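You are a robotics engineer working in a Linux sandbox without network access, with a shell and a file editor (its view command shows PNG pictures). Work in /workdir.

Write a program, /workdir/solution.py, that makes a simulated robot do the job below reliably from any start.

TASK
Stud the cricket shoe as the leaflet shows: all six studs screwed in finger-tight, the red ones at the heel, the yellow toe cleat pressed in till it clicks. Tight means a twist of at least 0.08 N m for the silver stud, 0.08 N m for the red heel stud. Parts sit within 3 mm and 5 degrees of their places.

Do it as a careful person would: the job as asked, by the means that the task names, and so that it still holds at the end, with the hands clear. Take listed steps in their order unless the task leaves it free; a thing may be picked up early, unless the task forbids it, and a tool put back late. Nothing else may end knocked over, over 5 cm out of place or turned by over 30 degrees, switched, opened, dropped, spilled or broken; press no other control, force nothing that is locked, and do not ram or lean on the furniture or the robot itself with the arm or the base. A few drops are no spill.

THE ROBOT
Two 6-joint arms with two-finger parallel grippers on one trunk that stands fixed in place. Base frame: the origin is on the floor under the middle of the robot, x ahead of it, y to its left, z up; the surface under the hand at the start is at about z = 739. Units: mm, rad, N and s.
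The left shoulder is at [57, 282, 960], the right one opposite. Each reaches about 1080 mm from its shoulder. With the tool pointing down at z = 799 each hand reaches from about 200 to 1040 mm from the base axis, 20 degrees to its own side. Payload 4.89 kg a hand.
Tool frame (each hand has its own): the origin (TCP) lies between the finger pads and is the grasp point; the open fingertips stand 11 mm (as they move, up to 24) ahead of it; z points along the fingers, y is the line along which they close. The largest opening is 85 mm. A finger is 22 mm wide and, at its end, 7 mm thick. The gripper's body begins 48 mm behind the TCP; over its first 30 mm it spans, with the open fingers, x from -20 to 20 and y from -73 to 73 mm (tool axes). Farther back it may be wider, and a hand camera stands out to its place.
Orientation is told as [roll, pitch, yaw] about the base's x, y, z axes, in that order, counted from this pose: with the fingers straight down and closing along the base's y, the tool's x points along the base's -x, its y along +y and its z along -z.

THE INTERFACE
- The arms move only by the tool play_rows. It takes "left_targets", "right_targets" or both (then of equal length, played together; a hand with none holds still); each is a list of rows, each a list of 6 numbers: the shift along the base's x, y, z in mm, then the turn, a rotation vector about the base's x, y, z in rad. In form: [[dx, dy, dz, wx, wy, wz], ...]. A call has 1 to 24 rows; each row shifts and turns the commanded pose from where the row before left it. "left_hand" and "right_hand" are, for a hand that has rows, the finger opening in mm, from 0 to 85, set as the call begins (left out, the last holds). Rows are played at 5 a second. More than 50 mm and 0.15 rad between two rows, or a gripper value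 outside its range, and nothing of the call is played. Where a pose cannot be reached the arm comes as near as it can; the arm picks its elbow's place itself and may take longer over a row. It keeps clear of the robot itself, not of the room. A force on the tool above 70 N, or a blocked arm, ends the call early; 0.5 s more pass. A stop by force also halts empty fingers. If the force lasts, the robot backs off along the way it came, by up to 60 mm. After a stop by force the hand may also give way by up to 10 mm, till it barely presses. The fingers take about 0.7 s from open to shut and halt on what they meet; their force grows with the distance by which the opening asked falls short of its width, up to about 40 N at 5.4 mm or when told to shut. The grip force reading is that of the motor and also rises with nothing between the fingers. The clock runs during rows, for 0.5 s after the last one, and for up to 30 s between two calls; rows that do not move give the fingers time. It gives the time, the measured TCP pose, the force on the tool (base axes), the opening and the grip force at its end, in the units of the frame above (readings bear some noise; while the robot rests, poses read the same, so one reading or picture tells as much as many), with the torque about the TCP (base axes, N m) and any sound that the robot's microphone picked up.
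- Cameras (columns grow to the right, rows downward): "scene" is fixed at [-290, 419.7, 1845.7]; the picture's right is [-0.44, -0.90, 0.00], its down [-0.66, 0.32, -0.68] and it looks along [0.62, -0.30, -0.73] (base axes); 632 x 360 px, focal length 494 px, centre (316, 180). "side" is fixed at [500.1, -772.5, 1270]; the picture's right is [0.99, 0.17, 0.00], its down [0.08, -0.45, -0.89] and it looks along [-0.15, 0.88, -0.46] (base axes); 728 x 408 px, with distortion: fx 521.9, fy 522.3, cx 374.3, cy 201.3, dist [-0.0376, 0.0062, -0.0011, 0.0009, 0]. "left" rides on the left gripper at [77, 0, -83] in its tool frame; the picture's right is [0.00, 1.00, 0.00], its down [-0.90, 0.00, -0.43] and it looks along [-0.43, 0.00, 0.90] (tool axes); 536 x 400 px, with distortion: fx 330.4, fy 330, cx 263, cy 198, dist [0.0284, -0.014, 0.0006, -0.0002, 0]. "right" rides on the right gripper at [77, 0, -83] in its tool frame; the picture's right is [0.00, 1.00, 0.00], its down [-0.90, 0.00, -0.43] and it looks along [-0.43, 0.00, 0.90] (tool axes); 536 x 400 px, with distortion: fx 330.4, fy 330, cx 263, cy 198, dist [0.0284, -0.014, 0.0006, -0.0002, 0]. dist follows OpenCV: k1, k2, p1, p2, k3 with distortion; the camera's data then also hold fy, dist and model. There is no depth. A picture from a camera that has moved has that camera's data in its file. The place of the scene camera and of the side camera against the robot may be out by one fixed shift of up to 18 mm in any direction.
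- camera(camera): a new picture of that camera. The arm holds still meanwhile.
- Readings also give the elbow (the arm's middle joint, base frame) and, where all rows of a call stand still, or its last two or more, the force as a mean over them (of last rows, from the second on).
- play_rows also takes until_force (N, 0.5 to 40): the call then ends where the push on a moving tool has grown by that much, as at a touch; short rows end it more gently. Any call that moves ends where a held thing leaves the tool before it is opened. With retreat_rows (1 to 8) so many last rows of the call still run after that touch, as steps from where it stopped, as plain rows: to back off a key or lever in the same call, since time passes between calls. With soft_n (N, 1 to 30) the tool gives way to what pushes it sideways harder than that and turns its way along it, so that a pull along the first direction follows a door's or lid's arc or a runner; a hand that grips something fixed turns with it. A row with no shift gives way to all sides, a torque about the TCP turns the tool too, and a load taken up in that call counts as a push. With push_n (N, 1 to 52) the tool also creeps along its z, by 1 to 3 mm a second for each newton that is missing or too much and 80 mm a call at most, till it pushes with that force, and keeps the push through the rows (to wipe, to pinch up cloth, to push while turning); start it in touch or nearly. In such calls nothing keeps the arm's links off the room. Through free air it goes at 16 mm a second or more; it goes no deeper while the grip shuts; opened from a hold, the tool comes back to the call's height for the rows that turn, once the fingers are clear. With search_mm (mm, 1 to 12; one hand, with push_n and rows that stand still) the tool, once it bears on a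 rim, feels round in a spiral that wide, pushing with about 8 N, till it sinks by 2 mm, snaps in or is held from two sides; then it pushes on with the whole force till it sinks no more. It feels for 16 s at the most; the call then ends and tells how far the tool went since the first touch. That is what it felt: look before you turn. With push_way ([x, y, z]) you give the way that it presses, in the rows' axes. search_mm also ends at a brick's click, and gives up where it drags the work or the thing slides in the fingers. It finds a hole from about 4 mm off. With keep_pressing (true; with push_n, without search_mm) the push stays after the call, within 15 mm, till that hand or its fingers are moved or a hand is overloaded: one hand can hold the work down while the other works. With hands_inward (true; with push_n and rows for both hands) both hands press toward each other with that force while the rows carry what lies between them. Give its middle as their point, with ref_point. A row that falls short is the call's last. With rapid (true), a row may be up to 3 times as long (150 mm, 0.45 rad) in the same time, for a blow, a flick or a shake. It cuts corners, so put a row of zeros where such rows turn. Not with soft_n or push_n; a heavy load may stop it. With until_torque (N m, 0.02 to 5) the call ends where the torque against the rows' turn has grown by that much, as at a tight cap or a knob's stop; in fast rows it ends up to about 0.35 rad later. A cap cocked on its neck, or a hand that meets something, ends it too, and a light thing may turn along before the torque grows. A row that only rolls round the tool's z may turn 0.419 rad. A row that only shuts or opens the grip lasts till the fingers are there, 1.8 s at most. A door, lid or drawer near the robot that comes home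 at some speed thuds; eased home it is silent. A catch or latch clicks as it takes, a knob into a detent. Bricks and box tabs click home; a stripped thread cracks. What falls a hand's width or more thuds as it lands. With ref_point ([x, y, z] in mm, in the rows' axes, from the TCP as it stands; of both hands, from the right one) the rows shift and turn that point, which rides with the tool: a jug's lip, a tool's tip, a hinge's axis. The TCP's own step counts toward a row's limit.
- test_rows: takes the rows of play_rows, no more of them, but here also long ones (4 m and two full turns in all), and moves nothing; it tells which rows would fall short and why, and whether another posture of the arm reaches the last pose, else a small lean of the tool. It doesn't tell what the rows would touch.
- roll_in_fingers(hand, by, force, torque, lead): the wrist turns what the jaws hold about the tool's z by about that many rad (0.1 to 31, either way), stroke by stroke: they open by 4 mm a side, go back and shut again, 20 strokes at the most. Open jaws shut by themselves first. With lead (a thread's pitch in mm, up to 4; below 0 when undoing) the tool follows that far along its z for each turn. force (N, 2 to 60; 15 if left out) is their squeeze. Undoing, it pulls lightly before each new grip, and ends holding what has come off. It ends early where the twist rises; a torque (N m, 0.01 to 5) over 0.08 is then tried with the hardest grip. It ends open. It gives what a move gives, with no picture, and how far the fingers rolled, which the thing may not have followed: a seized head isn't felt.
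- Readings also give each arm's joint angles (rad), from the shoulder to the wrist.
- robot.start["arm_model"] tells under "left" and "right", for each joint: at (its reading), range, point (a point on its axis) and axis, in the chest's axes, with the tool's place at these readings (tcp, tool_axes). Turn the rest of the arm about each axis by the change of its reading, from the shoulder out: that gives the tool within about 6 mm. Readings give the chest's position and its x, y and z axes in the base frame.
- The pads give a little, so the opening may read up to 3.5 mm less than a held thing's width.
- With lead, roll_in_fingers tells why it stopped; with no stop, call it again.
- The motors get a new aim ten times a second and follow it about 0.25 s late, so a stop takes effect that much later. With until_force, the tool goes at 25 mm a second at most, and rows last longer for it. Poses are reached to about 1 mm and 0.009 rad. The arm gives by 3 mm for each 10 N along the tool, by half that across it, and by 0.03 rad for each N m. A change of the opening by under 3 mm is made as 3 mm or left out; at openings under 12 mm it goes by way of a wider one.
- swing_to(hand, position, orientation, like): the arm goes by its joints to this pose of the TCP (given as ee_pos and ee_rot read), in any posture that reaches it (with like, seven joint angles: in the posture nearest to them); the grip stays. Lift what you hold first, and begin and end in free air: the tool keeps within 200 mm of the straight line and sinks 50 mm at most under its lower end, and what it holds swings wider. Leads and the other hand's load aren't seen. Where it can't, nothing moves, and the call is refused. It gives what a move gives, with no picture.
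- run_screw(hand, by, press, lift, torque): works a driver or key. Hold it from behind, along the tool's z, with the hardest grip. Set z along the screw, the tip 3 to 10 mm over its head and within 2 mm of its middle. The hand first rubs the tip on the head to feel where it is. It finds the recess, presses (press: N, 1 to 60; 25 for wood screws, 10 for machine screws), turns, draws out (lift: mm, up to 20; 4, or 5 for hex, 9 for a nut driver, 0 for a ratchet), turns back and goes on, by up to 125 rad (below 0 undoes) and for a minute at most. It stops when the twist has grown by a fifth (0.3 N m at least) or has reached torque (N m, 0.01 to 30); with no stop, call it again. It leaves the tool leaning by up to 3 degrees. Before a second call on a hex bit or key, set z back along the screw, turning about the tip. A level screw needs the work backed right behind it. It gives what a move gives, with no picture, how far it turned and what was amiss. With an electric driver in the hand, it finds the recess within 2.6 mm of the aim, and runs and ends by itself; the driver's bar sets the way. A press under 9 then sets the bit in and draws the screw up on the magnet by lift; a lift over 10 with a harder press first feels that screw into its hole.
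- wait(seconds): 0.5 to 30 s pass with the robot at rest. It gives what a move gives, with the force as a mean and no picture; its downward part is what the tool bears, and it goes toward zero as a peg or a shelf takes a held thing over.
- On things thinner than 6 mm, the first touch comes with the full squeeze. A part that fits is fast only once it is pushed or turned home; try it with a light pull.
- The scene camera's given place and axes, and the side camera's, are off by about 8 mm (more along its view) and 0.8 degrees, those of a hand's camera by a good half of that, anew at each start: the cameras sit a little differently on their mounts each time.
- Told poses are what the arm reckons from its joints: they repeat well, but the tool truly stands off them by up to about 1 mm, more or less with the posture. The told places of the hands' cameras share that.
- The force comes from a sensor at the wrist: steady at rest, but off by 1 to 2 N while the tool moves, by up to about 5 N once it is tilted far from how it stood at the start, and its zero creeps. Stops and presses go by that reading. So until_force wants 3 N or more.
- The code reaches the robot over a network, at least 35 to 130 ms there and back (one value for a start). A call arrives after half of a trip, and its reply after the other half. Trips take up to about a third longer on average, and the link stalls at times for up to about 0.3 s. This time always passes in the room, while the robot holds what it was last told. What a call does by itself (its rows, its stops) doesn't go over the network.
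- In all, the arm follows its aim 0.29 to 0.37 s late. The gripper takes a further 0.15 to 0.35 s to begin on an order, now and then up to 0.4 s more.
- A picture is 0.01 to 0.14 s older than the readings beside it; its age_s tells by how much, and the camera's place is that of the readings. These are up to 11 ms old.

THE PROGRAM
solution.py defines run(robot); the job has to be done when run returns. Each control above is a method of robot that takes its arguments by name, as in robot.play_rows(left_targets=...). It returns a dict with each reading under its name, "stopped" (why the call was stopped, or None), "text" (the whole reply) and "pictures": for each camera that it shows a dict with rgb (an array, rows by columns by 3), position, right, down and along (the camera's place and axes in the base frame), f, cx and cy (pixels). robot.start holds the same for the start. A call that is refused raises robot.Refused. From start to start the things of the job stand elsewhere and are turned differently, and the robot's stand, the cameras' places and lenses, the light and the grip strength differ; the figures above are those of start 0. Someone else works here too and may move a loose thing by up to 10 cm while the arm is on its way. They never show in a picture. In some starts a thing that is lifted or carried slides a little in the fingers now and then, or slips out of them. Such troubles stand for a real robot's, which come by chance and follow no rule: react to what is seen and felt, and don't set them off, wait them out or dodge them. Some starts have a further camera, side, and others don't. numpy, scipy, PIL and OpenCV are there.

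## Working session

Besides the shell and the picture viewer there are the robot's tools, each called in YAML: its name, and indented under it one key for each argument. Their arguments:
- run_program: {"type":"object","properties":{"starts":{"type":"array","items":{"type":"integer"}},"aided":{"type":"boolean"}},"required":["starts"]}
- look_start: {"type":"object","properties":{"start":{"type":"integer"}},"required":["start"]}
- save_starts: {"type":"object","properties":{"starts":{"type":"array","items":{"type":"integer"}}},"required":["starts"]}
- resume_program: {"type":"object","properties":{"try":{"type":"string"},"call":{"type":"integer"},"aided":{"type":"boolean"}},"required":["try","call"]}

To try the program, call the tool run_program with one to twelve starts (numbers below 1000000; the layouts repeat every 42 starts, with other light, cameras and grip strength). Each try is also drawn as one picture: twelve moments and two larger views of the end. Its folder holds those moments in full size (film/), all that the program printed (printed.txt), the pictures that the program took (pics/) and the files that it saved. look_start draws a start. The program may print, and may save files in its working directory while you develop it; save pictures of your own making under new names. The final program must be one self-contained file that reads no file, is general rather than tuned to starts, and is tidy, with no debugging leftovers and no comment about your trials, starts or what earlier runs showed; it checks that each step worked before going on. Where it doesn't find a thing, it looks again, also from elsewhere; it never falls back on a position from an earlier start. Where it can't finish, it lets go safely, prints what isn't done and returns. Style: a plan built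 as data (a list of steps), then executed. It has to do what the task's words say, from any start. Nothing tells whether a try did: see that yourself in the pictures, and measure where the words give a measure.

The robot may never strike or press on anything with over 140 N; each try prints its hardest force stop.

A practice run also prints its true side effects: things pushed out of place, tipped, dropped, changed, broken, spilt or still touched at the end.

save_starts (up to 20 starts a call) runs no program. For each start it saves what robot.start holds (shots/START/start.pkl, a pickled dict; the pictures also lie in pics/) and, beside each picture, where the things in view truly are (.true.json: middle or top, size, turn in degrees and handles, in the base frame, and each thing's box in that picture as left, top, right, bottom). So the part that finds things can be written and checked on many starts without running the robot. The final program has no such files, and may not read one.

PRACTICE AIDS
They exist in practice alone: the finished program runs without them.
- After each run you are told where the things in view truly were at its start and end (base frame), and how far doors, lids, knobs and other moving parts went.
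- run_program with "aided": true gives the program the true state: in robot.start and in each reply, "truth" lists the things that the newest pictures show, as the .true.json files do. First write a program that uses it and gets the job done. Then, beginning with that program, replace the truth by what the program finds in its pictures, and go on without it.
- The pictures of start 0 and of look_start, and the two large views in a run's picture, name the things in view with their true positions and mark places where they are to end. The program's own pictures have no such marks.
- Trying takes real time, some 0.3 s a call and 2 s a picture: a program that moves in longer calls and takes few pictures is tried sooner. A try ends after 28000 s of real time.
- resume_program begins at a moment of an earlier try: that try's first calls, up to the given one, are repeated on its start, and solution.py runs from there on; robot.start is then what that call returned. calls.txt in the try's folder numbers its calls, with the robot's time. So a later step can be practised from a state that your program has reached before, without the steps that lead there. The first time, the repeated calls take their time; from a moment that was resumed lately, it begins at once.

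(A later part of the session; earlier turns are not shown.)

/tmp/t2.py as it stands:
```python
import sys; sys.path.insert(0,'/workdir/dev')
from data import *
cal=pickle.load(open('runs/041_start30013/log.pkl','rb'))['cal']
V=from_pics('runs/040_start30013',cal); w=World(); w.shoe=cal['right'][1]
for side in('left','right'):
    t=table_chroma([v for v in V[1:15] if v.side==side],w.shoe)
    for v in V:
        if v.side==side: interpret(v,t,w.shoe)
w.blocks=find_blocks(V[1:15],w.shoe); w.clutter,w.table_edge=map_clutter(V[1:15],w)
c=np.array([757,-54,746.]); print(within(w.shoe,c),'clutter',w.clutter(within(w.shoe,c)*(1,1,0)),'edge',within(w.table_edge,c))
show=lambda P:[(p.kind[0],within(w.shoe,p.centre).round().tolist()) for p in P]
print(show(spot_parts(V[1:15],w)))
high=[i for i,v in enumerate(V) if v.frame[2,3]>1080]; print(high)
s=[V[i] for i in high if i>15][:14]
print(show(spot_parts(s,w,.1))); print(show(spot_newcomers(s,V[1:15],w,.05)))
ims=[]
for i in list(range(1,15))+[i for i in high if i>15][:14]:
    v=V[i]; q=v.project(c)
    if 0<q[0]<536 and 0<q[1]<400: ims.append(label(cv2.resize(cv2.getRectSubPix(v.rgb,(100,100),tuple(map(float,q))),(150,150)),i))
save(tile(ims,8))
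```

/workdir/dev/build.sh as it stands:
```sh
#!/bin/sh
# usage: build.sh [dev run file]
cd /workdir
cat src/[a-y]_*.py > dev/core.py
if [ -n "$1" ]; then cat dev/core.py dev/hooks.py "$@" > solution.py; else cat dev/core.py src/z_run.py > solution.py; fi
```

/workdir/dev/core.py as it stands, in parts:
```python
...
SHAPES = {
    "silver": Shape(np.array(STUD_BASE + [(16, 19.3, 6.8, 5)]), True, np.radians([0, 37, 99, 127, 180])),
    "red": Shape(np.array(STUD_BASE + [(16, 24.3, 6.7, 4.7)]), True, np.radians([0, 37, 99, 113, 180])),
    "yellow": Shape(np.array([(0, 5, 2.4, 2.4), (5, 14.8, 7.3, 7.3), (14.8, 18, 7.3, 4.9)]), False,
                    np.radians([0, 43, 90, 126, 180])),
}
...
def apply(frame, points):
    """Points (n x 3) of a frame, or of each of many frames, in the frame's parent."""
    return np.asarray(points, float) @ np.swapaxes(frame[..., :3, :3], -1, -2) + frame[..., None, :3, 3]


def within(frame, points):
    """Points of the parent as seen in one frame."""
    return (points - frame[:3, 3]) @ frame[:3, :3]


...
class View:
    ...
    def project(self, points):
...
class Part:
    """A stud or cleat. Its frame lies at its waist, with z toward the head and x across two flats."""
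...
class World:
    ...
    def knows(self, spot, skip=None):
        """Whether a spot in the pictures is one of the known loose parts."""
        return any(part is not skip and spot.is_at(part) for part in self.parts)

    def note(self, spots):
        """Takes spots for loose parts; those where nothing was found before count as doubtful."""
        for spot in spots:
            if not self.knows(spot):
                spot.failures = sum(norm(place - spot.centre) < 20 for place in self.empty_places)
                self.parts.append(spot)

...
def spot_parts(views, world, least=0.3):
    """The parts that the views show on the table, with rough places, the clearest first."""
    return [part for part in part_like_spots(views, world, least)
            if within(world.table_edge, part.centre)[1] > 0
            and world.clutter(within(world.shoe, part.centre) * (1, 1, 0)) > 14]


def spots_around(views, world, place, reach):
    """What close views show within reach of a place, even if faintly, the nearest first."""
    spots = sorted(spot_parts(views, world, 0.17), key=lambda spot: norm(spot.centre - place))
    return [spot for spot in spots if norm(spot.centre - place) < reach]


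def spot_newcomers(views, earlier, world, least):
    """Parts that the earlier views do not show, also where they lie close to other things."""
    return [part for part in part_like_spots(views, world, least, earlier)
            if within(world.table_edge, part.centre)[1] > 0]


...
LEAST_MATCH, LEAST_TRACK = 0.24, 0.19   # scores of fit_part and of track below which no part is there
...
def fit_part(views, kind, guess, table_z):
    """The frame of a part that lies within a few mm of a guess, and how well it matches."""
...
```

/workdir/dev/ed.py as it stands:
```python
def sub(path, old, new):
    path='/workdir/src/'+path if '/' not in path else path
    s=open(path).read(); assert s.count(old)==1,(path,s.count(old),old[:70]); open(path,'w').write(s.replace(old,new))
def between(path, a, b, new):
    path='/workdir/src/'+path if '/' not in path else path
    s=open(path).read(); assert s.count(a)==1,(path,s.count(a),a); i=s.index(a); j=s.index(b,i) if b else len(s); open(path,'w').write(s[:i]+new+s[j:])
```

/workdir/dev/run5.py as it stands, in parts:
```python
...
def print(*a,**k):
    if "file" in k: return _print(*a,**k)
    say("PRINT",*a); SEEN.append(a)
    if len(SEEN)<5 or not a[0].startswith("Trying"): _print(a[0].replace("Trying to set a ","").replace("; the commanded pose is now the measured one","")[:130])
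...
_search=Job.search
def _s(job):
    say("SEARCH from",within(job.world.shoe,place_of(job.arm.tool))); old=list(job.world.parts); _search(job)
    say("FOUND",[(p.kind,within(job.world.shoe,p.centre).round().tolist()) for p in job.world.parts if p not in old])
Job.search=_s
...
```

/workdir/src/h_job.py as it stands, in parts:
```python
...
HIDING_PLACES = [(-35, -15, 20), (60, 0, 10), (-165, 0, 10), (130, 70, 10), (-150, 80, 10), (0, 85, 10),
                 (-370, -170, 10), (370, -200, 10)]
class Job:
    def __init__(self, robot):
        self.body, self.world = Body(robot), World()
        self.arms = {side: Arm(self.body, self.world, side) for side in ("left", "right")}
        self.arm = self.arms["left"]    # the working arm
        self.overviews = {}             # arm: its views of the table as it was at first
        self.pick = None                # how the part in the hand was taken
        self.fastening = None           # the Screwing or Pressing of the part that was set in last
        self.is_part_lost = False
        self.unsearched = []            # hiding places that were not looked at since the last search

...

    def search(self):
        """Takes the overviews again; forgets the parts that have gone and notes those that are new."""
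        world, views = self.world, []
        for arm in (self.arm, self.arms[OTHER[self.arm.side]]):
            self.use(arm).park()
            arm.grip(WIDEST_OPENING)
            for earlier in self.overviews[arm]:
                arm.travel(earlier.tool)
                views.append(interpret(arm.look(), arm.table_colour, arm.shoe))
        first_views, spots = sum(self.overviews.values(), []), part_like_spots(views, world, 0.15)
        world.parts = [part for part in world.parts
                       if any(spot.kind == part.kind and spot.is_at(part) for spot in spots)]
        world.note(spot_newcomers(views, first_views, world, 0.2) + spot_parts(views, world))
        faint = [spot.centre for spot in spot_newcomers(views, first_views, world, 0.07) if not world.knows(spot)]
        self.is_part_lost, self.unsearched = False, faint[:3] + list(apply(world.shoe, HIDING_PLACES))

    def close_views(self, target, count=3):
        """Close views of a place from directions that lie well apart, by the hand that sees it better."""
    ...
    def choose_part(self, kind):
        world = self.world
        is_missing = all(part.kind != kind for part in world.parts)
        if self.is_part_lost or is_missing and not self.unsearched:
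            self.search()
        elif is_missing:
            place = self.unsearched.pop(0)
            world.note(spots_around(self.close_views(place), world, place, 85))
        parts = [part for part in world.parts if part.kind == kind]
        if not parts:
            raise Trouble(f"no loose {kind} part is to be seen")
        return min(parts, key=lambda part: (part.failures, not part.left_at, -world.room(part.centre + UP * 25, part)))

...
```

```bash
cd /workdir && python - <<'E'
import sys; sys.path.insert(0,'dev')
from ed import *
sub('h_job.py','''    def search(self):
''','''    def search(self, kind):
''')
sub('h_job.py','''        faint = [spot.centre for spot in spot_newcomers(views, first_views, world, 0.07) if not world.knows(spot)]
        self.is_part_lost, self.unsearched = False, faint[:3] + list(apply(world.shoe, HIDING_PLACES))
''','''        self.is_part_lost, self.unsearched = False, []
        for faint in (spot_newcomers(views, first_views, world, 0.08), spot_parts(views, world, 0.12)):
            self.unsearched += [spot.centre for spot in faint if spot.kind == kind and not world.knows(spot)][:2]
        self.unsearched += list(apply(world.shoe, HIDING_PLACES))

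    def look_for(self, kind, place):
        """Looks from close by for the colours of parts around a place, and for the shape of one right there."""
        world, views = self.world, self.close_views(place)
        world.note(spots_around(views, world, place, 85))
        frame, match = fit_part(views, kind, place, world.table_z)
        if match > LEAST_MATCH:
            world.note([Part(kind, frame)])
''')
sub('h_job.py','''        is_missing = all(part.kind != kind for part in world.parts)
        if self.is_part_lost or is_missing and not self.unsearched:
            self.search()
        elif is_missing:
            place = self.unsearched.pop(0)
            world.note(spots_around(self.close_views(place), world, place, 85))
''','''        is_missing = all(part.kind != kind or part.failures > 3 for part in world.parts)
        if self.is_part_lost or is_missing and not self.unsearched:
            self.search(kind)
        elif is_missing:
            self.look_for(kind, self.unsearched.pop(0))
''')
sub('h_job.py','# hiding places that were not looked at since the last search','# places that are still to be looked at from close by')
sub('/workdir/dev/run5.py','def _s(job):','def _s(job,kind):')
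sub('/workdir/dev/run5.py','_search(job)\n','_search(job,kind)\n')
E
sh dev/build.sh src/z_run.py dev/run5.py; cat >> /tmp/t2.py <<'E'
print('close')
places=[p.centre for p in spot_newcomers(s,V[1:15],w,.07)][:1]+list(apply(w.shoe,HIDING_PLACES))
for k,pl in enumerate(places):
    vs=V[55+3*k:58+3*k]
    print(within(w.shoe,pl).round(),[v.project(pl).round() for v in vs][:1],[ (kind,round(fit_part(vs,kind,pl,w.table_z)[1],2)) for kind in SHAPES], show(spots_around(vs,w,pl,85)))
E
python /tmp/t2.py | sed -n '/close/,$p'
```

```text
close
[ -34. -220.   10.] [array([274., 168.])] [('silver', np.float64(0.4)), ('red', np.float64(0.22)), ('yellow', np.float64(0.24))] [('r', [-86.0, -200.0, 10.0])]
[-35. -15.  20.] [array([273., 167.])] [('silver', np.float64(0.09)), ('red', np.float64(0.05)), ('yellow', np.float64(0.04))] [('y', [-56.0, -62.0, 10.0])]
[60.  0. 10.] [array([259., 164.])] [('silver', np.float64(0.14)), ('red', np.float64(0.05)), ('yellow', np.float64(0.05))] []
[-165.   -0.   10.] [array([260., 164.])] [('silver', np.float64(0.08)), ('red', np.float64(0.06)), ('yellow', np.float64(0.04))] []
[130.  70.  10.] [array([261., 164.])] [('silver', np.float64(0.05)), ('red', np.float64(0.05)), ('yellow', np.float64(0.03))] []
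[-150.   80.   10.] [array([269., 167.])] [('silver', np.float64(0.03)), ('red', np.float64(0.03)), ('yellow', np.float64(0.02))] []
[ 0. 85. 10.] [array([270., 167.])] [('silver', np.float64(0.08)), ('red', np.float64(0.06)), ('yellow', np.float64(0.03))] []
[-370. -170.   10.] [array([274., 167.])] [('silver', np.float64(0.04)), ('red', np.float64(0.04)), ('yellow', np.float64(0.03))] []
[ 370. -200.   10.] [array([260., 163.])] [('silver', np.float64(0.08)), ('red', np.float64(0.06)), ('yellow', np.float64(0.04))] []
```

```bash
cd /workdir && sh dev/build.sh && python dev/lint.py solution.py; wc solution.py; cp solution.py dev/final_v4.py; ls src dev
```

```text
def run
long lines []
 1893 11465 94242 solution.py
dev:
ba0.py
build.sh
core.py
data.py
ed.py
final_v1.py
final_v2.py
final_v3.py
final_v4.py
hooks.py
lib0.py
lint.py
mk_close.py
mk_set.py
mock.py
mont.py
run1.py
run2.py
run3.py
run4.py
run5.py
run6.py
run7.py
run8.py
seg.sh
shoes.py
state.py
sum.py
t_blocks.py
t_cal.py
t_cal2.py
t_cands.py
t_carry.py
t_carve.py
t_col.py
t_col2.py
t_dims.py
t_drops.py
t_falls.py
t_fing.py
t_fits.py
t_held.py
t_leaf.py
t_map.py
t_mc.py
t_plan.py
t_pose.py
t_silver.py
t_slide.py
t_sur.py
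tq.py
tr.sh

src:
a_base.py
b_world.py
c_shoe.py
d_survey.py
e_pose.py
f_plan.py
g_fasten.py
h_job.py
z_run.py
```

```bash
cd /workdir && sed -n 1,520p solution.py
```

```text
"""Stud a cricket shoe: screw in four silver and two red studs, then press in the toe cleat.

Everything is found with the hand cameras, which are first calibrated on the shoe's sockets.
A part that lies on its side is stood up before it is fitted. Lengths are in mm, angles in
rad, and a pose is a 4 x 4 matrix in the base frame.
"""
import heapq
from collections import namedtuple
from dataclasses import dataclass
from functools import lru_cache
from itertools import combinations, permutations, product

import cv2
import numpy as np
from scipy import ndimage
from scipy.optimize import least_squares
from scipy.spatial.transform import Rotation

# ---------------------------------------------------------------- shapes of the things

# The shoe's frame lies on the table under the middle of the sockets, with x toward the toe.
SOCKETS = {
    "near ball": (6.99, -29.44), "far ball": (6.41, 31.45),
    "near front": (54.91, -27.0), "far front": (54.38, 26.93),
    "near heel": (-109.87, -23.63), "far heel": (-110.33, 22.34),
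    "toe": (97.52, -0.64),
}
SOCKET_HEIGHT = 172.0
SOCKET_POINTS = np.array([(*xy, SOCKET_HEIGHT) for xy in SOCKETS.values()])
SHANK_PATCH = (-51.0, 1.0)
# Along the shoe: x, half the width at the sole, half the width at the underside, height of that.
SHOE_SECTIONS = np.array([(-155, 10, 8, 42), (-145, 26, 14, 42), (-125, 40, 28, 54), (-100, 44, 36, 58),
                          (-45, 44, 34, 58), (-20, 47, 26, 58), (0, 50, 22, 67), (40, 53, 20, 89),
                          (80, 46, 20, 103), (105, 31, 18, 112), (122, 12, 8, 120)], float)
SHOE_WELT = 138.0       # height from which the shoe has its full width
STAND_POST = -94.0      # its place along the shoe
STAND_PLATE = ((-65.5, 0.0), (160.0, 100.0, 11.0))
PLATE_BOLTS = [(x, y, 13.0) for x in (-65.0, 65.0) for y in (-36.0, 36.0)]
BLOCK_LENGTHS, BLOCK_WIDTH, BLOCK_HEIGHT = (175.0, 130.0), 44.0, 18.0
TALLEST_THING, LEAFLET_SLOPE = 275.0, 2.1
ROUGH_TABLE_Z = 739.0

# A part is a stack of pieces, each (from, to, radius there, radius here), measured from the
# tip of its stem. A stud's third piece is six-sided, with that radius at its corners.
Shape = namedtuple("Shape", "pieces threaded resting_tilts")
STUD_BASE = [(0, 5.5, 2.3, 2.3), (5.5, 7, 8.85, 8.85), (7, 16, 8.66, 8.66)]
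SHAPES = {
    "silver": Shape(np.array(STUD_BASE + [(16, 19.3, 6.8, 5)]), True, np.radians([0, 37, 99, 127, 180])),
    "red": Shape(np.array(STUD_BASE + [(16, 24.3, 6.7, 4.7)]), True, np.radians([0, 37, 99, 113, 180])),
    "yellow": Shape(np.array([(0, 5, 2.4, 2.4), (5, 14.8, 7.3, 7.3), (14.8, 18, 7.3, 4.9)]), False,
                    np.radians([0, 43, 90, 126, 180])),
}
WAIST = 11.5        # from the tip of a part's stem to where it is held

TIP = 24.3          # fingertips ahead of the TCP when the jaws are nearly shut
PAD = 11.0          # half the width of a finger pad
WIDEST_OPENING = 85.0
EMPTY = 12.0        # jaws that shut further than this hold no part
UP = np.array([0.0, 0.0, 1.0])
FINGERS_DOWN = np.diag([-1.0, 1.0, -1.0])


class Trouble(Exception):
    """A step did not go as planned; it may be tried again."""


# ---------------------------------------------------------------- geometry

def norm(v):
    return np.linalg.norm(v, axis=-1)


def unit(v):
    return v / np.maximum(norm(v), 1e-9)[..., None]


def dot(a, b):
    return np.sum(a * b, axis=-1)


def wrap(angle, period=2 * np.pi):
    return (angle + period / 2) % period - period / 2


def ramp(value, none, full):
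    return np.clip((value - none) / (full - none), 0, 1)


def heading(angle):
    return np.stack([np.cos(angle), np.sin(angle), np.zeros_like(angle)], axis=-1)


def grid(*axes):
    """All combinations of the axes' values, one to a row."""
    return np.stack(np.meshgrid(*axes, indexing="ij"), axis=-1).reshape(-1, len(axes)).astype(float)


def square(half, step):
    """Rows and columns of level points around the origin."""
    offsets = np.arange(-half, half + step / 2, step)
    return grid(offsets, offsets, [0]).reshape(len(offsets), len(offsets), 3)


def turn(vector):
    vector = np.array(vector, float)
    return Rotation.from_rotvec(vector.reshape(-1, 3)).as_matrix().reshape(vector.shape + (3,))


def turn_between(start, end):
    """Rotation vectors, in base axes, that take poses `start` to poses `end`."""
    return Rotation.from_matrix(end[..., :3, :3] @ np.swapaxes(start[..., :3, :3], -1, -2)).as_rotvec()


def swing(start, end):
    """The smallest rotation vector that takes one direction to another."""
    axis = np.cross(start, end)
    return unit(axis) * np.arctan2(norm(axis), dot(start, end))[..., None]


def pose(position=(0, 0, 0), axes=np.eye(3)):
    position = np.asarray(position, float)
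    result = np.zeros(np.broadcast_shapes(position.shape[:-1], axes.shape[:-2]) + (4, 4))
    result[..., :3, :3], result[..., :3, 3], result[..., 3, 3] = axes, position, 1
    return result


def yawed(position, yaw):
    return pose(position, turn(np.multiply.outer(yaw, UP)))


def shifted(frame, by):
    return pose(frame[..., :3, 3] + by, frame[..., :3, :3])


def place_of(frame):
    return frame[..., :3, 3]


def apply(frame, points):
    """Points (n x 3) of a frame, or of each of many frames, in the frame's parent."""
    return np.asarray(points, float) @ np.swapaxes(frame[..., :3, :3], -1, -2) + frame[..., None, :3, 3]


def within(frame, points):
    """Points of the parent as seen in one frame."""
    return (points - frame[:3, 3]) @ frame[:3, :3]


def box_distance(frame, size, points):
    """Distance from points to a box that stands on its frame's origin."""
    excess = np.abs(within(frame, points) - UP * size[2] / 2) - np.asarray(size) / 2
    return norm(np.maximum(excess, 0)) + np.minimum(excess.max(axis=-1), 0)


def outline_distance(frame, size, points):
    """The same as seen from above."""
    excess = np.abs(within(frame, points)[..., :2]) - np.asarray(size[:2]) / 2
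    return norm(np.maximum(excess, 0)) + np.minimum(excess.max(axis=-1), 0)


# ---------------------------------------------------------------- the robot's own shape

ARM_BASE = np.array([60.0, -420.0, 960.0])      # of the right arm; the left is its mirror image
UPPER_ARM, FOREARM, WRIST_OFFSET, WRIST_LINK, TOOL_LENGTH = 425.0, 392.0, 134.0, 100.0, 242.0
JOINT_RANGE = np.array([(-2.0, 2.0), (-1.3, 1.85), (0.16, 2.7), (0.3, 4.3), (0.3, 2.53), (-2.98, 2.98)])
JOINT_RESERVE = np.array([0.1, 0.1, 0.12, 0.1, 0.03, 0.12])
LINK_RADII = np.array([60, 62, 70, 48, 48, 50, 75, 75, 62, 80], float)
TRUNK = [(pose((60, 0, 700)), (230, 1080, 100)), (pose((-35, 0, 700)), (80, 80, 700)),
         (pose((0, 0, 1380)), (200, 260, 200)),
         (pose((60, 420, 700)), (150, 150, 340)), (pose((60, -420, 700)), (150, 150, 340))]
CAMERA_MOUNT = pose((77.0, 0, -82.6), turn((0, -0.4445, 0)) @ turn((0, 0, np.pi / 2)))
# Straight edges of the wide open fingers that their camera sees against the background.
FINGER_EDGES = np.array([np.multiply(ends, (1, sign, 1)) for sign in (1, -1) for ends in (
    [(-5, 42.6, 11.35), (5, 42.6, 11.35)], [(-11, 42.6, -14), (-11, 42.6, 2)], [(9.6, 44.2, 9.6), (9.6, 47.8, 9.6)])])


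def mirror(side):
    return np.array([1.0, 1.0 if side == "right" else -1.0, 1.0])


def solve_arm(side, tools):
    """For tool poses: joint angles, centres of balls that cover the links, and reachability."""
    flip = mirror(side)
    x, z = tools[..., :3, 0] * flip, tools[..., :3, 2] * flip
    wrist = place_of(tools) * flip - TOOL_LENGTH * z - ARM_BASE
    radius = np.maximum(norm(wrist[..., :2]), WRIST_OFFSET)
    pan = np.arctan2(wrist[..., 1], wrist[..., 0]) - np.arcsin(WRIST_OFFSET / radius)
    ahead, aside = heading(pan), heading(pan + np.pi / 2)
    link = unit(np.cross(z, aside))
    bend = wrist - WRIST_LINK * link
    out, high = dot(bend, ahead), bend[..., 2]
    elbow = np.arccos(np.clip((out ** 2 + high ** 2 - UPPER_ARM ** 2 - FOREARM ** 2)
                              / (2 * UPPER_ARM * FOREARM), -1, 1))
    lift = np.arctan2(out, high) - np.arctan2(FOREARM * np.sin(elbow), UPPER_ARM + FOREARM * np.cos(elbow))
    joints = np.stack([pan, lift, elbow, lift + elbow + np.arctan2(link[..., 2], dot(link, ahead)),
                       np.arccos(np.clip(dot(z, aside), -1, 1)),
                       np.arctan2(dot(np.cross(x, link), z), -dot(link, x))], axis=-1)
    knee = UPPER_ARM * (np.sin(lift)[..., None] * ahead + np.cos(lift)[..., None] * UP)
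    end, offset = bend - 127 * aside, WRIST_OFFSET * aside
    balls = [wrist, bend] + [end + (knee - end) * t for t in (0, 0.25, 0.5, 0.75, 1)]
    balls += [knee + offset, knee / 2 + offset, offset]
    reachable = np.all((joints > JOINT_RANGE[:, 0]) & (joints < JOINT_RANGE[:, 1]), axis=-1) & (radius > 220)
    return joints, (np.stack(balls, axis=-2) + ARM_BASE) * flip, reachable


def hand_shape(opening):
    """Balls (x, y, z, radius) in the tool frame that cover the hand; the fingertips are points."""
    half = opening / 2
    tip = TIP - np.interp(opening, (18, 30, 50, 85), (0, 0.8, 3.3, 13.3))
    finger = [(x, half + y, tip - z, 0) for x, y, z in
              product(np.linspace(-PAD, PAD, 5), (0, 7), (0, 6, 13, 21, 30))]
    finger += [(x, half + 13.5, tip - z, 0) for x, z in product((-7.5, 0, 7.5), (5, 13, 21, 30))]
    finger += [(0, half + 8, tip - 48, 18), (0, half + 24, tip - 50, 12), (0, half / 2 + 43, -50, 13),
               (0, 60 + half / 6, -73, 13), (0, half / 2 + 10, -48, 21), (0, 22, -78, 26)]
    body = [(0, 0, -122, 45), (0, 0, -155, 43), (0, 0, -195, 45), (-43, 0, -95, 24),
            (-43, 0, -113, 24), (81, 0, -102, 24), (55, 0, -118, 14)]
    return np.vstack([finger, np.multiply(finger, (1, -1, 1, 1)), body])


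# ---------------------------------------------------------------- pictures

class View:
    """A picture together with its camera's lens and pose."""

    def __init__(self, picture, tool=None, opening=None):
        self.raw = np.asarray(picture["rgb"], np.uint8)
        self.lens = np.array([[picture["f"], 0, picture["cx"]],
                              [0, picture.get("fy", picture["f"]), picture["cy"]], [0, 0, 1]])
        self.distortion = np.array(picture.get("dist", np.zeros(5)), float)
        axes = np.array([picture["right"], picture["down"], picture["along"]], float).T
        self.told = pose(picture["position"], Rotation.from_matrix(axes).as_matrix())
        self.frame = self.told
        self.tool, self.opening = tool, opening

    @property
    def rgb(self):
        return np.float32(self.raw)

    def project(self, points):
        local = within(self.frame, points)
        depth = np.maximum(local[..., 2], 1.0)
        x, y = np.clip(local[..., 0] / depth, -1.3, 1.3), np.clip(local[..., 1] / depth, -1.3, 1.3)
        k1, k2, p1, p2, k3 = self.distortion
        r2 = x * x + y * y
        gain = 1 + r2 * (k1 + r2 * (k2 + r2 * k3)) + 2 * (p1 * y + p2 * x)
        return np.stack([self.lens[0, 0] * (x * gain + p2 * r2) + self.lens[0, 2],
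                         self.lens[1, 1] * (y * gain + p1 * r2) + self.lens[1, 2]], axis=-1)

    def rays(self, pixels):
        pixels = np.array(pixels, float).reshape(-1, 1, 2)
        flat = cv2.undistortPoints(pixels, self.lens, self.distortion).reshape(-1, 2)
        return unit(np.c_[flat, np.ones(len(flat))] @ self.frame[:3, :3].T)

    def on_level(self, pixels, z):
        rays, eye = self.rays(pixels), place_of(self.frame)
        return eye + rays * ((z - eye[2]) / np.minimum(rays[:, 2], -1e-3))[:, None]

    def sample(self, image, points):
        """Values of an image made from this picture at points (rows x columns x 3); 0 outside."""
        return cv2.remap(np.asarray(image, np.float32), self.project(points).astype(np.float32),
                         None, cv2.INTER_LINEAR)


# ---------------------------------------------------------------- what is in the way

class Field:
    """Distance to the filled cells of a grid."""

    def __init__(self, corner, step, filled):
        self.corner, self.step = np.asarray(corner, float), step
        self.table = (ndimage.distance_transform_edt(~filled) * step).astype(np.float32)

    def __call__(self, points):
        cells = np.rint((points - self.corner) / self.step).astype(int)
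        inside = np.clip(cells, 0, np.array(self.table.shape) - 1)
        above = np.maximum(cells[..., 2] - inside[..., 2], 0) * self.step
        return self.table[inside[..., 0], inside[..., 1], inside[..., 2]] + above


def shoe_field():
    x, y, z = np.ogrid[-260:230:2.5, -160:160:2.5, 0:280:2.5]
    wide, narrow, underside = (np.interp(x, SHOE_SECTIONS[:, 0], column, -1, -1) for column in SHOE_SECTIONS.T[1:])
    half_width = narrow + (wide - narrow) * np.sin(np.pi / 2 * ramp(z, underside, SHOE_WELT))
    filled = (np.abs(y) <= half_width) & (z >= underside) & (z <= SOCKET_HEIGHT - 4)
    post = (np.hypot(x - STAND_POST, y) < np.interp(z, (12, 26), (29, 18))) & (z < 70)
    return Field((-260, -160, 0), 2.5, filled | post)


@dataclass(eq=False)
class Part:
    """A stud or cleat. Its frame lies at its waist, with z toward the head and x across two flats."""
    kind: str
    frame: np.ndarray
    failures: int = 0
    left_at: tuple = ()     # the frames at which it has been put down

    @property
    def centre(self):
        return place_of(self.frame)

    @property
    def axis(self):
        return self.frame[:3, 2]

    @property
    def tilt(self):
        return np.arccos(np.clip(self.axis[2], -1, 1))

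    def is_at(self, other):
        return norm(self.centre - other.centre) < 14


class World:
    """What is known of the table and the things on it."""

    def __init__(self):
        self.shoe = None            # the shoe's frame
        self.shoe_field = shoe_field()
        self.clutter = None         # Field of the things that don't belong to the job
        self.table_edge = None      # a frame on the table's front edge, y pointing inward
        self.blocks = []            # (frame, size)
        self.parts = []             # loose studs and cleats
        self.fitted = {}            # socket name: part
        self.empty_places = []      # where a part seemed to be and a close look showed none
        self.caution = 1.0          # scales the margins that are kept to the things

    @property
    def table_z(self):
        return ROUGH_TABLE_Z + 15 if self.shoe is None else self.shoe[2, 3]

    def boxes(self):
        middle, size = STAND_PLATE
        return [(self.shoe @ pose((*middle, 0)), size)] + self.blocks

    def knows(self, spot, skip=None):
        """Whether a spot in the pictures is one of the known loose parts."""
        return any(part is not skip and spot.is_at(part) for part in self.parts)

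    def note(self, spots):
        """Takes spots for loose parts; those where nothing was found before count as doubtful."""
        for spot in spots:
            if not self.knows(spot):
                spot.failures = sum(norm(place - spot.centre) < 20 for place in self.empty_places)
                self.parts.append(spot)

    def room(self, points, skip=None):
        """Distance from points to the things on the table, less a margin that suits each."""
        if self.clutter is None:
            return np.where(points[..., 0] > 180, points[..., 2] - self.table_z - TALLEST_THING, 1e3)
        local = within(self.shoe, points)
        room = np.minimum(self.shoe_field(local) - 5 * self.caution, self.clutter(local) - 12 * self.caution)
        for frame, size in self.boxes():
            room = np.minimum(room, box_distance(frame, size, points) - 1)
        for part in (*self.parts, *self.fitted.values()):
            if part is not skip:
                room = np.minimum(room, norm(points - part.centre) - 8 - 5 * self.caution)
        return room

    def in_sight(self, eyes, target):
        """Whether the lines from the eyes to a target are free."""
        if self.shoe is None:
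            return np.ones(len(eyes), bool)
        points = target + unit(eyes - target)[:, None] * np.arange(12, 260, 6.0)[:, None]
        local = within(self.shoe, points)
        room = self.shoe_field(local) - 9
        if self.clutter is not None:
            room = np.minimum(room, self.clutter(local) - 1)
        for frame, size in self.boxes():
            room = np.minimum(room, box_distance(frame, size, points) - 4)
        return np.all((room > 0) | (norm(points - target) > norm(eyes - target)[:, None]), axis=1)


# ---------------------------------------------------------------- moving an arm

ROW_SHIFT, ROW_TURN = 42.0, 0.14
LIFT, BACK_OFF = 8.0, 35.0      # a hand leaves a place upward, then backward
BRUSH = 0.5                     # how far fingertips may be aimed into the table; the arm yields
OTHER = {"left": "right", "right": "left"}


def rest_pose(side):
    return pose(np.array([390.0, -500.0, 1200.0]) * mirror(side), FINGERS_DOWN)


def backed(tools, far=BACK_OFF):
    return shifted(tools, UP * LIFT - far * tools[..., :3, 2])


def lean_and_spin(tool):
    lean = swing(-UP, tool[:3, 2])
    rest = turn(lean).T @ tool[:3, :3] @ FINGERS_DOWN
    return lean, np.arctan2(rest[1, 0], rest[0, 0])


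def leaning(lean, spin):
    return turn(lean) @ turn(np.multiply.outer(spin, UP)) @ FINGERS_DOWN


def rows_between(starts, ends):
    return np.concatenate([place_of(ends) - place_of(starts), turn_between(starts, ends)], axis=-1)


def moved(start, rows):
    return pose(place_of(start) + rows[..., :3], turn(rows[..., 3:]) @ start[:3, :3])


def nearest_on(way, tool):
    """The pose on a way that lies nearest to a tool pose."""
    scale = np.repeat([1, 100], 3)
    rows, rests = rows_between(way[:-1], way[1:]) * scale, rows_between(way[:-1], tool) * scale
    done = rows * np.clip(dot(rests, rows) / (dot(rows, rows) + 1e-9), 0, 1)[:, None]
    row = norm(rests - done).argmin()
    return moved(way[row], done[row] / scale)


class Body:
    """The link to the robot, with its latest readings and what it has heard."""

    def __init__(self, robot):
        self.robot, self.readings, self.sounds = robot, robot.start, ""

    def call(self, control, **arguments):
        try:
            reply = getattr(self.robot, control)(**arguments)
        except self.robot.Refused as refusal:
            raise Trouble(f"{control} was refused: {refusal}") from refusal
        if "left_ee_pos" in reply:
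            self.readings = reply
        self.sounds += str(reply.get("heard", ""))
        return reply

    def tool(self, side):
        axes = Rotation.from_euler("xyz", self.readings[f"{side}_ee_rot"]).as_matrix() @ FINGERS_DOWN
        return pose(self.readings[f"{side}_ee_pos"], axes)


class Arm:
    def __init__(self, body, world, side):
        self.body, self.world, self.side = body, world, side
        self.mount_error = np.eye(4)    # where the camera truly sits, in its told frame
        self.shoe = None                # the shoe's frame as this arm reckons it
        self.table_colour = None        # as this hand's camera sees it
        self.aim = self.tool            # the commanded pose, from which the next row counts
        self.is_down = False            # whether the fingertips are down at the table or a socket
        self.load = None                # the part between the fingers, in the tool's frame
        self.random = np.random.default_rng(1)

    @property
    def tool(self):
        return self.body.tool(self.side)

    @property
    def opening(self):
        return self.reading("gripper_width")

    def reading(self, name):
        return np.asarray(self.body.readings[f"{self.side}_{name}"], float)

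    # What can be reached.

    def at_ease(self, tools):
        """Whether poses are reached with some travel left in every joint."""
        joints, _, reachable = solve_arm(self.side, tools)
        return reachable & np.all(np.abs(joints[..., None] - JOINT_RANGE).min(axis=-1) > JOINT_RESERVE, axis=-1)

    def effort(self, tools, start=None):
        """Roughly how many seconds the way to each pose takes."""
        start = self.tool if start is None else start
        change = solve_arm(self.side, tools)[0] - solve_arm(self.side, start)[0]
        return 0.2 * np.maximum(np.abs(change).max(axis=-1) / ROW_TURN,
                                norm(place_of(tools) - place_of(start)) / ROW_SHIFT)

    def room(self, tools, opening, skip=None, fingertips=True):
        """The least room that hand and arm have at each pose, once the other arm is parked."""
        shape, reachable = hand_shape(opening), solve_arm(self.side, tools)[2]
        shape, result = shape if fingertips else shape[shape[:, 3] > 0], np.full(len(tools), -1e3)
        result[reachable] = self.rooms(shape, tools[reachable], rest_pose(OTHER[self.side]), skip).min(axis=1)
        return result

    def rooms_now(self, tools):
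        """The rooms as things stand, with what the hand holds."""
        shape = hand_shape(self.opening)
        shape = np.vstack([shape, (*self.load.centre, 13)]) if self.load else shape
        return self.rooms(shape, tools, self.body.tool(OTHER[self.side]))

    def rooms(self, shape, tools, idle, skip=None):
        """For each pose, the room around each ball of a hand's shape and of the arm."""
        links = solve_arm(self.side, tools)[1]
        centres = np.concatenate([apply(tools, shape[:, :3]), links[:, :6]], axis=1)
        radii = np.r_[shape[:, 3], LINK_RADII[:6]]
        room = self.world.room(centres, skip) - radii
        over_table = centres[..., 2] - self.world.table_z - radii
        room = np.minimum(room, np.where(radii > 0, over_table - 0.12 * radii, (over_table + BRUSH + 0.9) * 30))
        bulky = radii > 20
        room[:, bulky] = np.minimum(room[:, bulky], self.room_to_robot(centres[:, bulky], links, idle) - radii[bulky])
        return room

    def room_to_robot(self, centres, links, idle):
        """Distance from balls of the hand, followed by six of the arm, to the rest of the robot."""
        balls = np.vstack([solve_arm(OTHER[self.side], idle)[1], apply(idle, [(0, 0, -30), (0, 0, -120)])])
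        room = (norm(centres[:, :, None] - balls) - np.r_[LINK_RADII, 80, 100] - 25).min(axis=2)
        for frame, size in TRUNK:
            room = np.minimum(room, box_distance(frame, size, centres) - 15)
        to_links = norm(centres[:, :, None] - links[:, None]) - LINK_RADII
        room = np.minimum(room, to_links[:, :, 9] - 10)
        room[:, :-3] = np.minimum(room[:, :-3], to_links[:, :-3, 8] - 5)
        room[:, :-6] = np.minimum(room[:, :-6], to_links[:, :-6, 3:6].min(axis=2))
        return room

    # Finding a way.

    def leg(self, start, end, needed):
        """Row poses of a straight way between two poses, slow where it is tight; None if it is blocked."""
        (lean0, spin0), (lean1, spin1) = lean_and_spin(start), lean_and_spin(end)
        short = wrap(spin1 - spin0)
        for spin in (short, short - np.copysign(2 * np.pi, short)):
            rows = int(np.ceil(max(norm(place_of(end) - place_of(start)) / ROW_SHIFT,
                                   np.hypot(norm(lean1 - lean0), spin) / ROW_TURN, 1)))
            while True:
                t = np.linspace(0, 1, 3 * rows + 1)
```

```bash
cd /workdir && python -c "
import random
random.seed(20270104)
lay=list(range(42)); random.shuffle(lay)
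s=[42*random.randrange(3000,23000)+l for l in lay]
for i in range(0,42,12): print(s[i:i+12],[x%42 for x in s[i:i+12]])
"
```

```text
[620102, 722493, 589281, 652853, 943294, 294360, 321126, 232279, 365107, 895283, 686045, 604075] [14, 9, 21, 5, 16, 24, 36, 19, 1, 11, 17, 31]
[949618, 234286, 802443, 750216, 920658, 604845, 271982, 259294, 392700, 317806, 833636, 655533] [40, 10, 33, 12, 18, 3, 32, 28, 0, 34, 20, 39]
[784766, 166307, 854807, 221468, 694233, 401641, 710899, 830852, 886122, 750650, 491301, 648715] [38, 29, 23, 2, 15, 37, 7, 8, 6, 26, 27, 25]
[892247, 947374, 861769, 663924, 684551, 591070] [41, 22, 13, 30, 35, 4]
```

```bash
cd /workdir && cat src/h_job.py src/z_run.py
```

```text
# ---------------------------------------------------------------- the job

# Overviews of the table: what to look at and from where, in the shoe's frame.
OVERVIEWS = {
    "left": [((0, -140, 10), (0, -220, 430)), ((-240, -130, 10), (-240, -150, 430)),
             ((-220, -110, 10), (-520, -110, 410))],
    "right": [((200, -90, 10), (480, -90, 410)), ((230, -90, 10), (230, -110, 430)),
              ((20, -130, 10), (40, -300, 420))],
}
# Places under, behind and far beside the shoe, of which the overviews show little.
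HIDING_PLACES = [(-35, -15, 20), (60, 0, 10), (-165, 0, 10), (130, 70, 10), (-150, 80, 10), (0, 85, 10),
                 (-370, -170, 10), (370, -200, 10)]


class Job:
    def __init__(self, robot):
        self.body, self.world = Body(robot), World()
        self.arms = {side: Arm(self.body, self.world, side) for side in ("left", "right")}
        self.arm = self.arms["left"]    # the working arm
        self.overviews = {}             # arm: its views of the table as it was at first
        self.pick = None                # how the part in the hand was taken
        self.fastening = None           # the Screwing or Pressing of the part that was set in last
        self.is_part_lost = False
        self.unsearched = []            # places that are still to be looked at from close by

    def use(self, arm):
        """Makes one arm the working one and gets the other out of its way."""
        self.arms[OTHER[arm.side]].park()
        self.arm = arm
        return arm

    # Looking.

    def find_shoe(self):
        """Looks for the shoe with a hand's camera, where other pictures hint at it and then all over."""
        hints = [spot_shoe(View(picture)) for picture in self.body.robot.start["pictures"].values()]
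        places = [place_of(hint)[:2] for hint in hints if hint is not None][:1]
        for (x, y), arm in product(places + list(product((620, 850, 450), (0, -250, 250))), self.arms.values()):
            tools, sight = arm.viewpoints(np.array([x, y, ROUGH_TABLE_Z + SOCKET_HEIGHT]), (380, 460))
            if len(tools):
                self.world.shoe = spot_shoe(self.use(arm).look_from(tools, arm.effort(tools) + 8 * sight[:, 2])[1])
                if self.world.shoe is not None:
                    return
        raise Trouble("the shoe is not to be seen")

    def calibrate_hand(self, arm):
        """Views the sockets with the hand held in ways that differ as much as they can."""
        sole = place_of(self.world.shoe) + UP * SOCKET_HEIGHT
        tools, sight = arm.viewpoints(sole, (280, 340, 420))
        cost = 2.5 * sight[:, 2] + norm(place_of(tools @ CAMERA_MOUNT) - sole) / 300
        views, novelty = [], np.full((3, len(tools)), [[1.6], [0.7], [0.6]])
        for _ in range(4):
            best, view = arm.look_from(tools, cost + 0.08 * arm.effort(tools) - (1, 2, 1.5) @ novelty)
            views.append(view)
            novelty = np.minimum(novelty, [norm(way - way[best]) for way in (tools[:, :3, 1], tools[:, :3, 2], sight)])
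        arm.mount_error, arm.shoe = calibrate(views, self.world.shoe)
        self.world.shoe = arm.shoe
        return views

    def survey(self, side):
        """Calibrates a hand's camera and takes overviews of that hand's half of the table."""
        arm = self.use(self.arms[side])
        views = self.calibrate_hand(arm)
        for spot, eye in apply(arm.shoe, OVERVIEWS[side]):
            tools, _ = arm.viewpoints(spot, (420, 470, 530))
            if len(tools):
                cost = norm(place_of(tools @ CAMERA_MOUNT) - eye) / 80 - np.abs(tools[:, :3, 1] @ arm.shoe[:3, 0])
                views.append(arm.look_from(tools, cost + 0.1 * arm.effort(tools))[1])
        arm.table_colour = table_chroma(views, arm.shoe)
        self.overviews[arm] = [interpret(view, arm.table_colour, arm.shoe) for view in views]

    def map_table(self):
        world, views = self.world, sum(self.overviews.values(), [])
        world.blocks = find_blocks(views, world.shoe)
        world.clutter, world.table_edge = map_clutter(views, world)
        world.parts = spot_parts(views, world)

    def search(self, kind):
        """Takes the overviews again; forgets the parts that have gone and notes those that are new."""
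        world, views = self.world, []
        for arm in (self.arm, self.arms[OTHER[self.arm.side]]):
            self.use(arm).park()
            arm.grip(WIDEST_OPENING)
            for earlier in self.overviews[arm]:
                arm.travel(earlier.tool)
                views.append(interpret(arm.look(), arm.table_colour, arm.shoe))
        first_views, spots = sum(self.overviews.values(), []), part_like_spots(views, world, 0.15)
        world.parts = [part for part in world.parts
                       if any(spot.kind == part.kind and spot.is_at(part) for spot in spots)]
        world.note(spot_newcomers(views, first_views, world, 0.2) + spot_parts(views, world))
        self.is_part_lost, self.unsearched = False, []
        for faint in (spot_newcomers(views, first_views, world, 0.08), spot_parts(views, world, 0.12)):
            self.unsearched += [spot.centre for spot in faint if spot.kind == kind and not world.knows(spot)][:2]
        self.unsearched += list(apply(world.shoe, HIDING_PLACES))

    def look_for(self, kind, place):
        """Looks from close by for the colours of parts around a place, and for the shape of one right there."""
        world, views = self.world, self.close_views(place)
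        world.note(spots_around(views, world, place, 85))
        frame, match = fit_part(views, kind, place, world.table_z)
        if match > LEAST_MATCH:
            world.note([Part(kind, frame)])

    def close_views(self, target, count=3):
        """Close views of a place from directions that lie well apart, by the hand that sees it better."""
        options = []
        for arm in self.arms.values():
            tools, sight = arm.viewpoints(target, (165, 215, 280, 360), steepest=1.3)
            cost = norm(place_of(tools @ CAMERA_MOUNT) - target) / 60 + np.interp(-sight[:, 2], (0, 0.6, 1), (12, 2, 0))
            if len(tools) >= count:
                overall = np.sort(cost)[:40].mean() + 10 / len(tools) - (arm is self.arm)
                options.append((overall, arm, tools, sight, cost))
        if not options:
            raise Trouble("no hand can get a close view")
        _, arm, tools, sight, cost = min(options, key=lambda option: option[0])
        views = []
        for _ in range(count):
            best, view = self.use(arm).look_from(tools, cost + 0.3 * arm.effort(tools))
            views.append(interpret(view, arm.table_colour, arm.shoe))
            cost = cost + 12 * np.maximum(0.5 - norm(sight - sight[best]), 0)
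        return views

    def choose_part(self, kind):
        world = self.world
        is_missing = all(part.kind != kind or part.failures > 3 for part in world.parts)
        if self.is_part_lost or is_missing and not self.unsearched:
            self.search(kind)
        elif is_missing:
            self.look_for(kind, self.unsearched.pop(0))
        parts = [part for part in world.parts if part.kind == kind]
        if not parts:
            raise Trouble(f"no loose {kind} part is to be seen")
        return min(parts, key=lambda part: (part.failures, not part.left_at, -world.room(part.centre + UP * 25, part)))

    def measure(self, part):
        """Finds from close by how a loose part lies."""
        world, views = self.world, self.close_views(part.centre)
        spots = [spot for spot in spots_around(views, world, part.centre, 140)
                 if spot.kind == part.kind and not world.knows(spot, part)]
        near = [spot for spot in spots if norm(spot.centre - part.centre) < 20]
        frame, match = fit_part(views, part.kind, (near + [part])[0].centre, world.table_z)
        if match > LEAST_MATCH:
            part.frame = at_rest(Part(part.kind, frame))
            return
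        world.empty_places.append(part.centre)
        world.parts.remove(part)
        if not near:
            world.note(spot for spot in spots[:1] if fit_part(views, spot.kind, spot.centre, world.table_z)[1] > 0.18)
        raise Trouble(f"no {part.kind} part is where one was seen")

    # Handling a part.

    def take(self, pick, part):
        arm, grasp = self.use(pick.arm), pick.grasp
        arm.grip(pick.opening)
        arm.travel(backed(grasp.tool))
        shift, match = track(arm.look(), part, 4.0)
        if match < LEAST_TRACK and part.failures:
            shift = np.zeros(3)     # it is hidden from here, so go by the close views
        elif match < LEAST_TRACK or norm(shift) > 3:
            raise Trouble(f"the {part.kind} part is not seen in front of the fingers")
        goal = shifted(grasp.tool, shift)
        if arm.come_down(goal):
            if norm(place_of(arm.tool) - place_of(goal)) > 3:
                raise Trouble("the fingers met something beside the part")
            arm.glide(shifted(arm.aim, UP * 0.6))
        hold = np.linalg.inv(grasp.carried) @ grasp.rested
        hold[:3:2, 3] = within(arm.tool, part.centre + shift)[::2]
        if arm.grip(0) < EMPTY:
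            arm.grip(pick.opening)
            raise Trouble(f"the fingers missed the {part.kind} part")
        self.world.parts.remove(part)
        part.frame, arm.load, self.pick = hold, part, pick
        arm.withdraw()

    def check_load(self):
        """Looks how the part sits between the fingers; gives the view and whether it is about as planned."""
        arm, load = self.arm, self.arm.load
        view = arm.look()
        if arm.opening < EMPTY:
            raise Trouble(f"the {load.kind} part has slipped out of the fingers")
        shift, match = track(view, Part(load.kind, arm.tool @ load.frame), 5.0)
        if match > LEAST_TRACK:     # one view gives no depth, but parts slide mostly along the fingers
            load.frame = shifted(load.frame, shift @ arm.tool[:3, :3] * (0.35, 1, 2.2))
        return view, match > LEAST_MATCH and norm(shift) < 3.5

    def put_down(self, frame):
        """Puts the held part on the table so that it lies at a frame."""
        arm = self.arm
        arm.travel(backed(frame @ np.linalg.inv(arm.load.frame)))
        self.check_load()
        arm.come_down(frame @ np.linalg.inv(arm.load.frame), beyond=5)
        self.world.parts.append(arm.load)
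        arm.load.left_at += (frame,)
        arm.release()

    def push_out(self, part, sweep):
        """Pushes a part that the fingers can't get around along the table."""
        if not sweep:
            raise Trouble(f"no hand can get at the {part.kind} part")
        arm = self.use(sweep.arm)
        arm.grip(0)
        arm.travel(backed(sweep.start))
        if arm.come_down(sweep.start):
            raise Trouble("the fingers met something beside the part")
        arm.glide(shifted(arm.aim, sweep.shift), 2.0, until_force=6)
        arm.glide(shifted(arm.aim, -2 * unit(sweep.shift)))
        arm.withdraw()
        arm.grip(STROKE_OPENING)
        self.world.parts = [other for other in self.world.parts if norm(other.centre - part.centre) > 50]
        self.is_part_lost = True

    def offer(self, socket, yaw):
        """Sets the held part's stem in a socket with a light push. Gives the place of the socket's mouth."""
        arm = self.arm
        mouth, axes = socket_mouth(arm.shoe, socket), turn(UP * yaw) @ self.pick.grasp.carried[:3, :3]

        def over(place):
            return pose(place + UP * WAIST - axes @ arm.load.centre, axes)

        lookouts = shifted(over(mouth), UP * 22 - np.outer((14, 7, 0), axes[:, 0] * (1, 1, 0)))
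        arm.travel(lookouts[solve_arm(arm.side, lookouts)[2].argmax()])
        view, sits_well = self.check_load()
        if not sits_well and arm.load.failures < 3:
            raise Trouble(f"the {arm.load.kind} part does not sit straight in the fingers")
        free, pixel = arm.reading("force")[2], socket_pixel(view, mouth, 3)
        if pixel is not None:
            eye = place_of(view.frame)
            mouth = eye + view.rays(pixel)[0] * norm(mouth - eye)
        arm.come_down(over(mouth), beyond=7)
        while arm.reading("force")[2] - free < 1.5:
            if arm.aim[2, 3] < over(mouth)[2, 3] - 9:
                raise Trouble("the part did not touch its socket")
            arm.glide(shifted(arm.aim, -0.7 * UP))
        return mouth

    def free_hand(self):
        """Gets the working hand into free air, and a loose part that it still holds onto the table."""
        arm = self.arm
        if arm.load in self.world.fitted.values():
            arm.release()
        if arm.opening < EMPTY:
            self.is_part_lost |= arm.load is not None
            arm.load = None
        if arm.is_down:
            arm.withdraw()
        if arm.opening < EMPTY:
            arm.grip(STROKE_OPENING)
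        if arm.load:
            self.put_down(resting_place(self.world, self.pick, place_of(arm.tool)))

    def pick_for_fitting(self, planner, part):
        """Takes a part with a hold that suits its socket, after as many moves on the table as that needs."""
        for _ in range(5):
            self.measure(part)
            pick = planner.fitting_pick(part, part.frame)
            if pick:
                return self.take(pick, part)
            move = planner.next_move(part)
            if not move:
                self.push_out(part, planner.sweep(part))
                raise Trouble(f"the {part.kind} part had to be pushed out of a corner first")
            self.take(move.pick, part)
            self.put_down(move.frame)
        raise Trouble(f"the {part.kind} part will not stand")

    # Fitting a part.

    def set_in(self, kind, socket):
        self.free_hand()
        planner, part = Planner(self.world, list(self.arms.values()), socket, kind), self.choose_part(kind)
        try:
            self.pick_for_fitting(planner, part)
            stroke = planner.strokes[self.arm, self.pick.grasp.lean]
            mouth = self.offer(socket, stroke.start)
            if SHAPES[kind].threaded:
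                self.fastening = Screwing(self.arm, mouth, stroke.span, self.pick.grasp.carried[2, 3])
            else:
                self.fastening = Pressing(self.arm, mouth)
            self.fastening.begin()
        except Trouble:
            part.failures += 1
            raise
        self.world.fitted[socket] = part

    def fasten(self):
        self.fastening.finish()

    def inspect(self, socket):
        """Looks whether the part sits right down on its socket."""
        part, view = self.world.fitted[socket], self.arm.look()
        for _ in range(3):
            seated = pose(socket_mouth(self.arm.shoe, socket) + UP * SEATED, part.frame[:3, :3])
            shift, match = track(view, Part(part.kind, seated), 5.0)
            if match > LEAST_TRACK and norm(shift) < 2:
                return
            view = self.close_views(place_of(seated) + UP * 10, 2)[-1]
        raise Trouble(f"the {part.kind} part is not seen in its place")

    def clear_hands(self):
        self.free_hand()
        self.use(self.arm).park()


# ---------------------------------------------------------------- the plan

Step = namedtuple("Step", "what action arguments tries")
LEAFLET = [("silver", "far ball"), ("silver", "far front"), ("silver", "near ball"), ("silver", "near front"),
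           ("red", "far heel"), ("red", "near heel"), ("yellow", "toe")]


def build_plan():
    plan = [Step("find the shoe", Job.find_shoe, (), 2),
            Step("survey with the left hand", Job.survey, ("left",), 4),
            Step("survey with the right hand", Job.survey, ("right",), 4),
            Step("map the table", Job.map_table, (), 1)]
    for kind, socket in LEAFLET:
        thing, fasten = ("stud", "tighten") if SHAPES[kind].threaded else ("cleat", "press home")
        plan += [Step(f"set a {kind} {thing} in the {socket} socket", Job.set_in, (kind, socket), 22),
                 Step(f"{fasten} the {socket} {thing}", Job.fasten, (), 3),
                 Step(f"inspect the {socket} {thing}", Job.inspect, (socket,), 2)]
    return plan + [Step("clear the hands", Job.clear_hands, (), 4)]


def attempt(job, step):
    for _ in range(step.tries):
        try:
            step.action(job, *step.arguments)
            return True
        except (Trouble, ValueError) as trouble:    # a fit to pictures that show nothing raises the latter
            print(f"Trying to {step.what}: {trouble}.")
    return False


def run(robot):
    job, (*work, finish) = Job(robot), build_plan()
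    while work and attempt(job, work[0]):
        work.pop(0)
    undone = work if attempt(job, finish) else work + [finish]
    print("Not done: " + "; ".join(step.what for step in undone) if undone else "The shoe is studded.")
```

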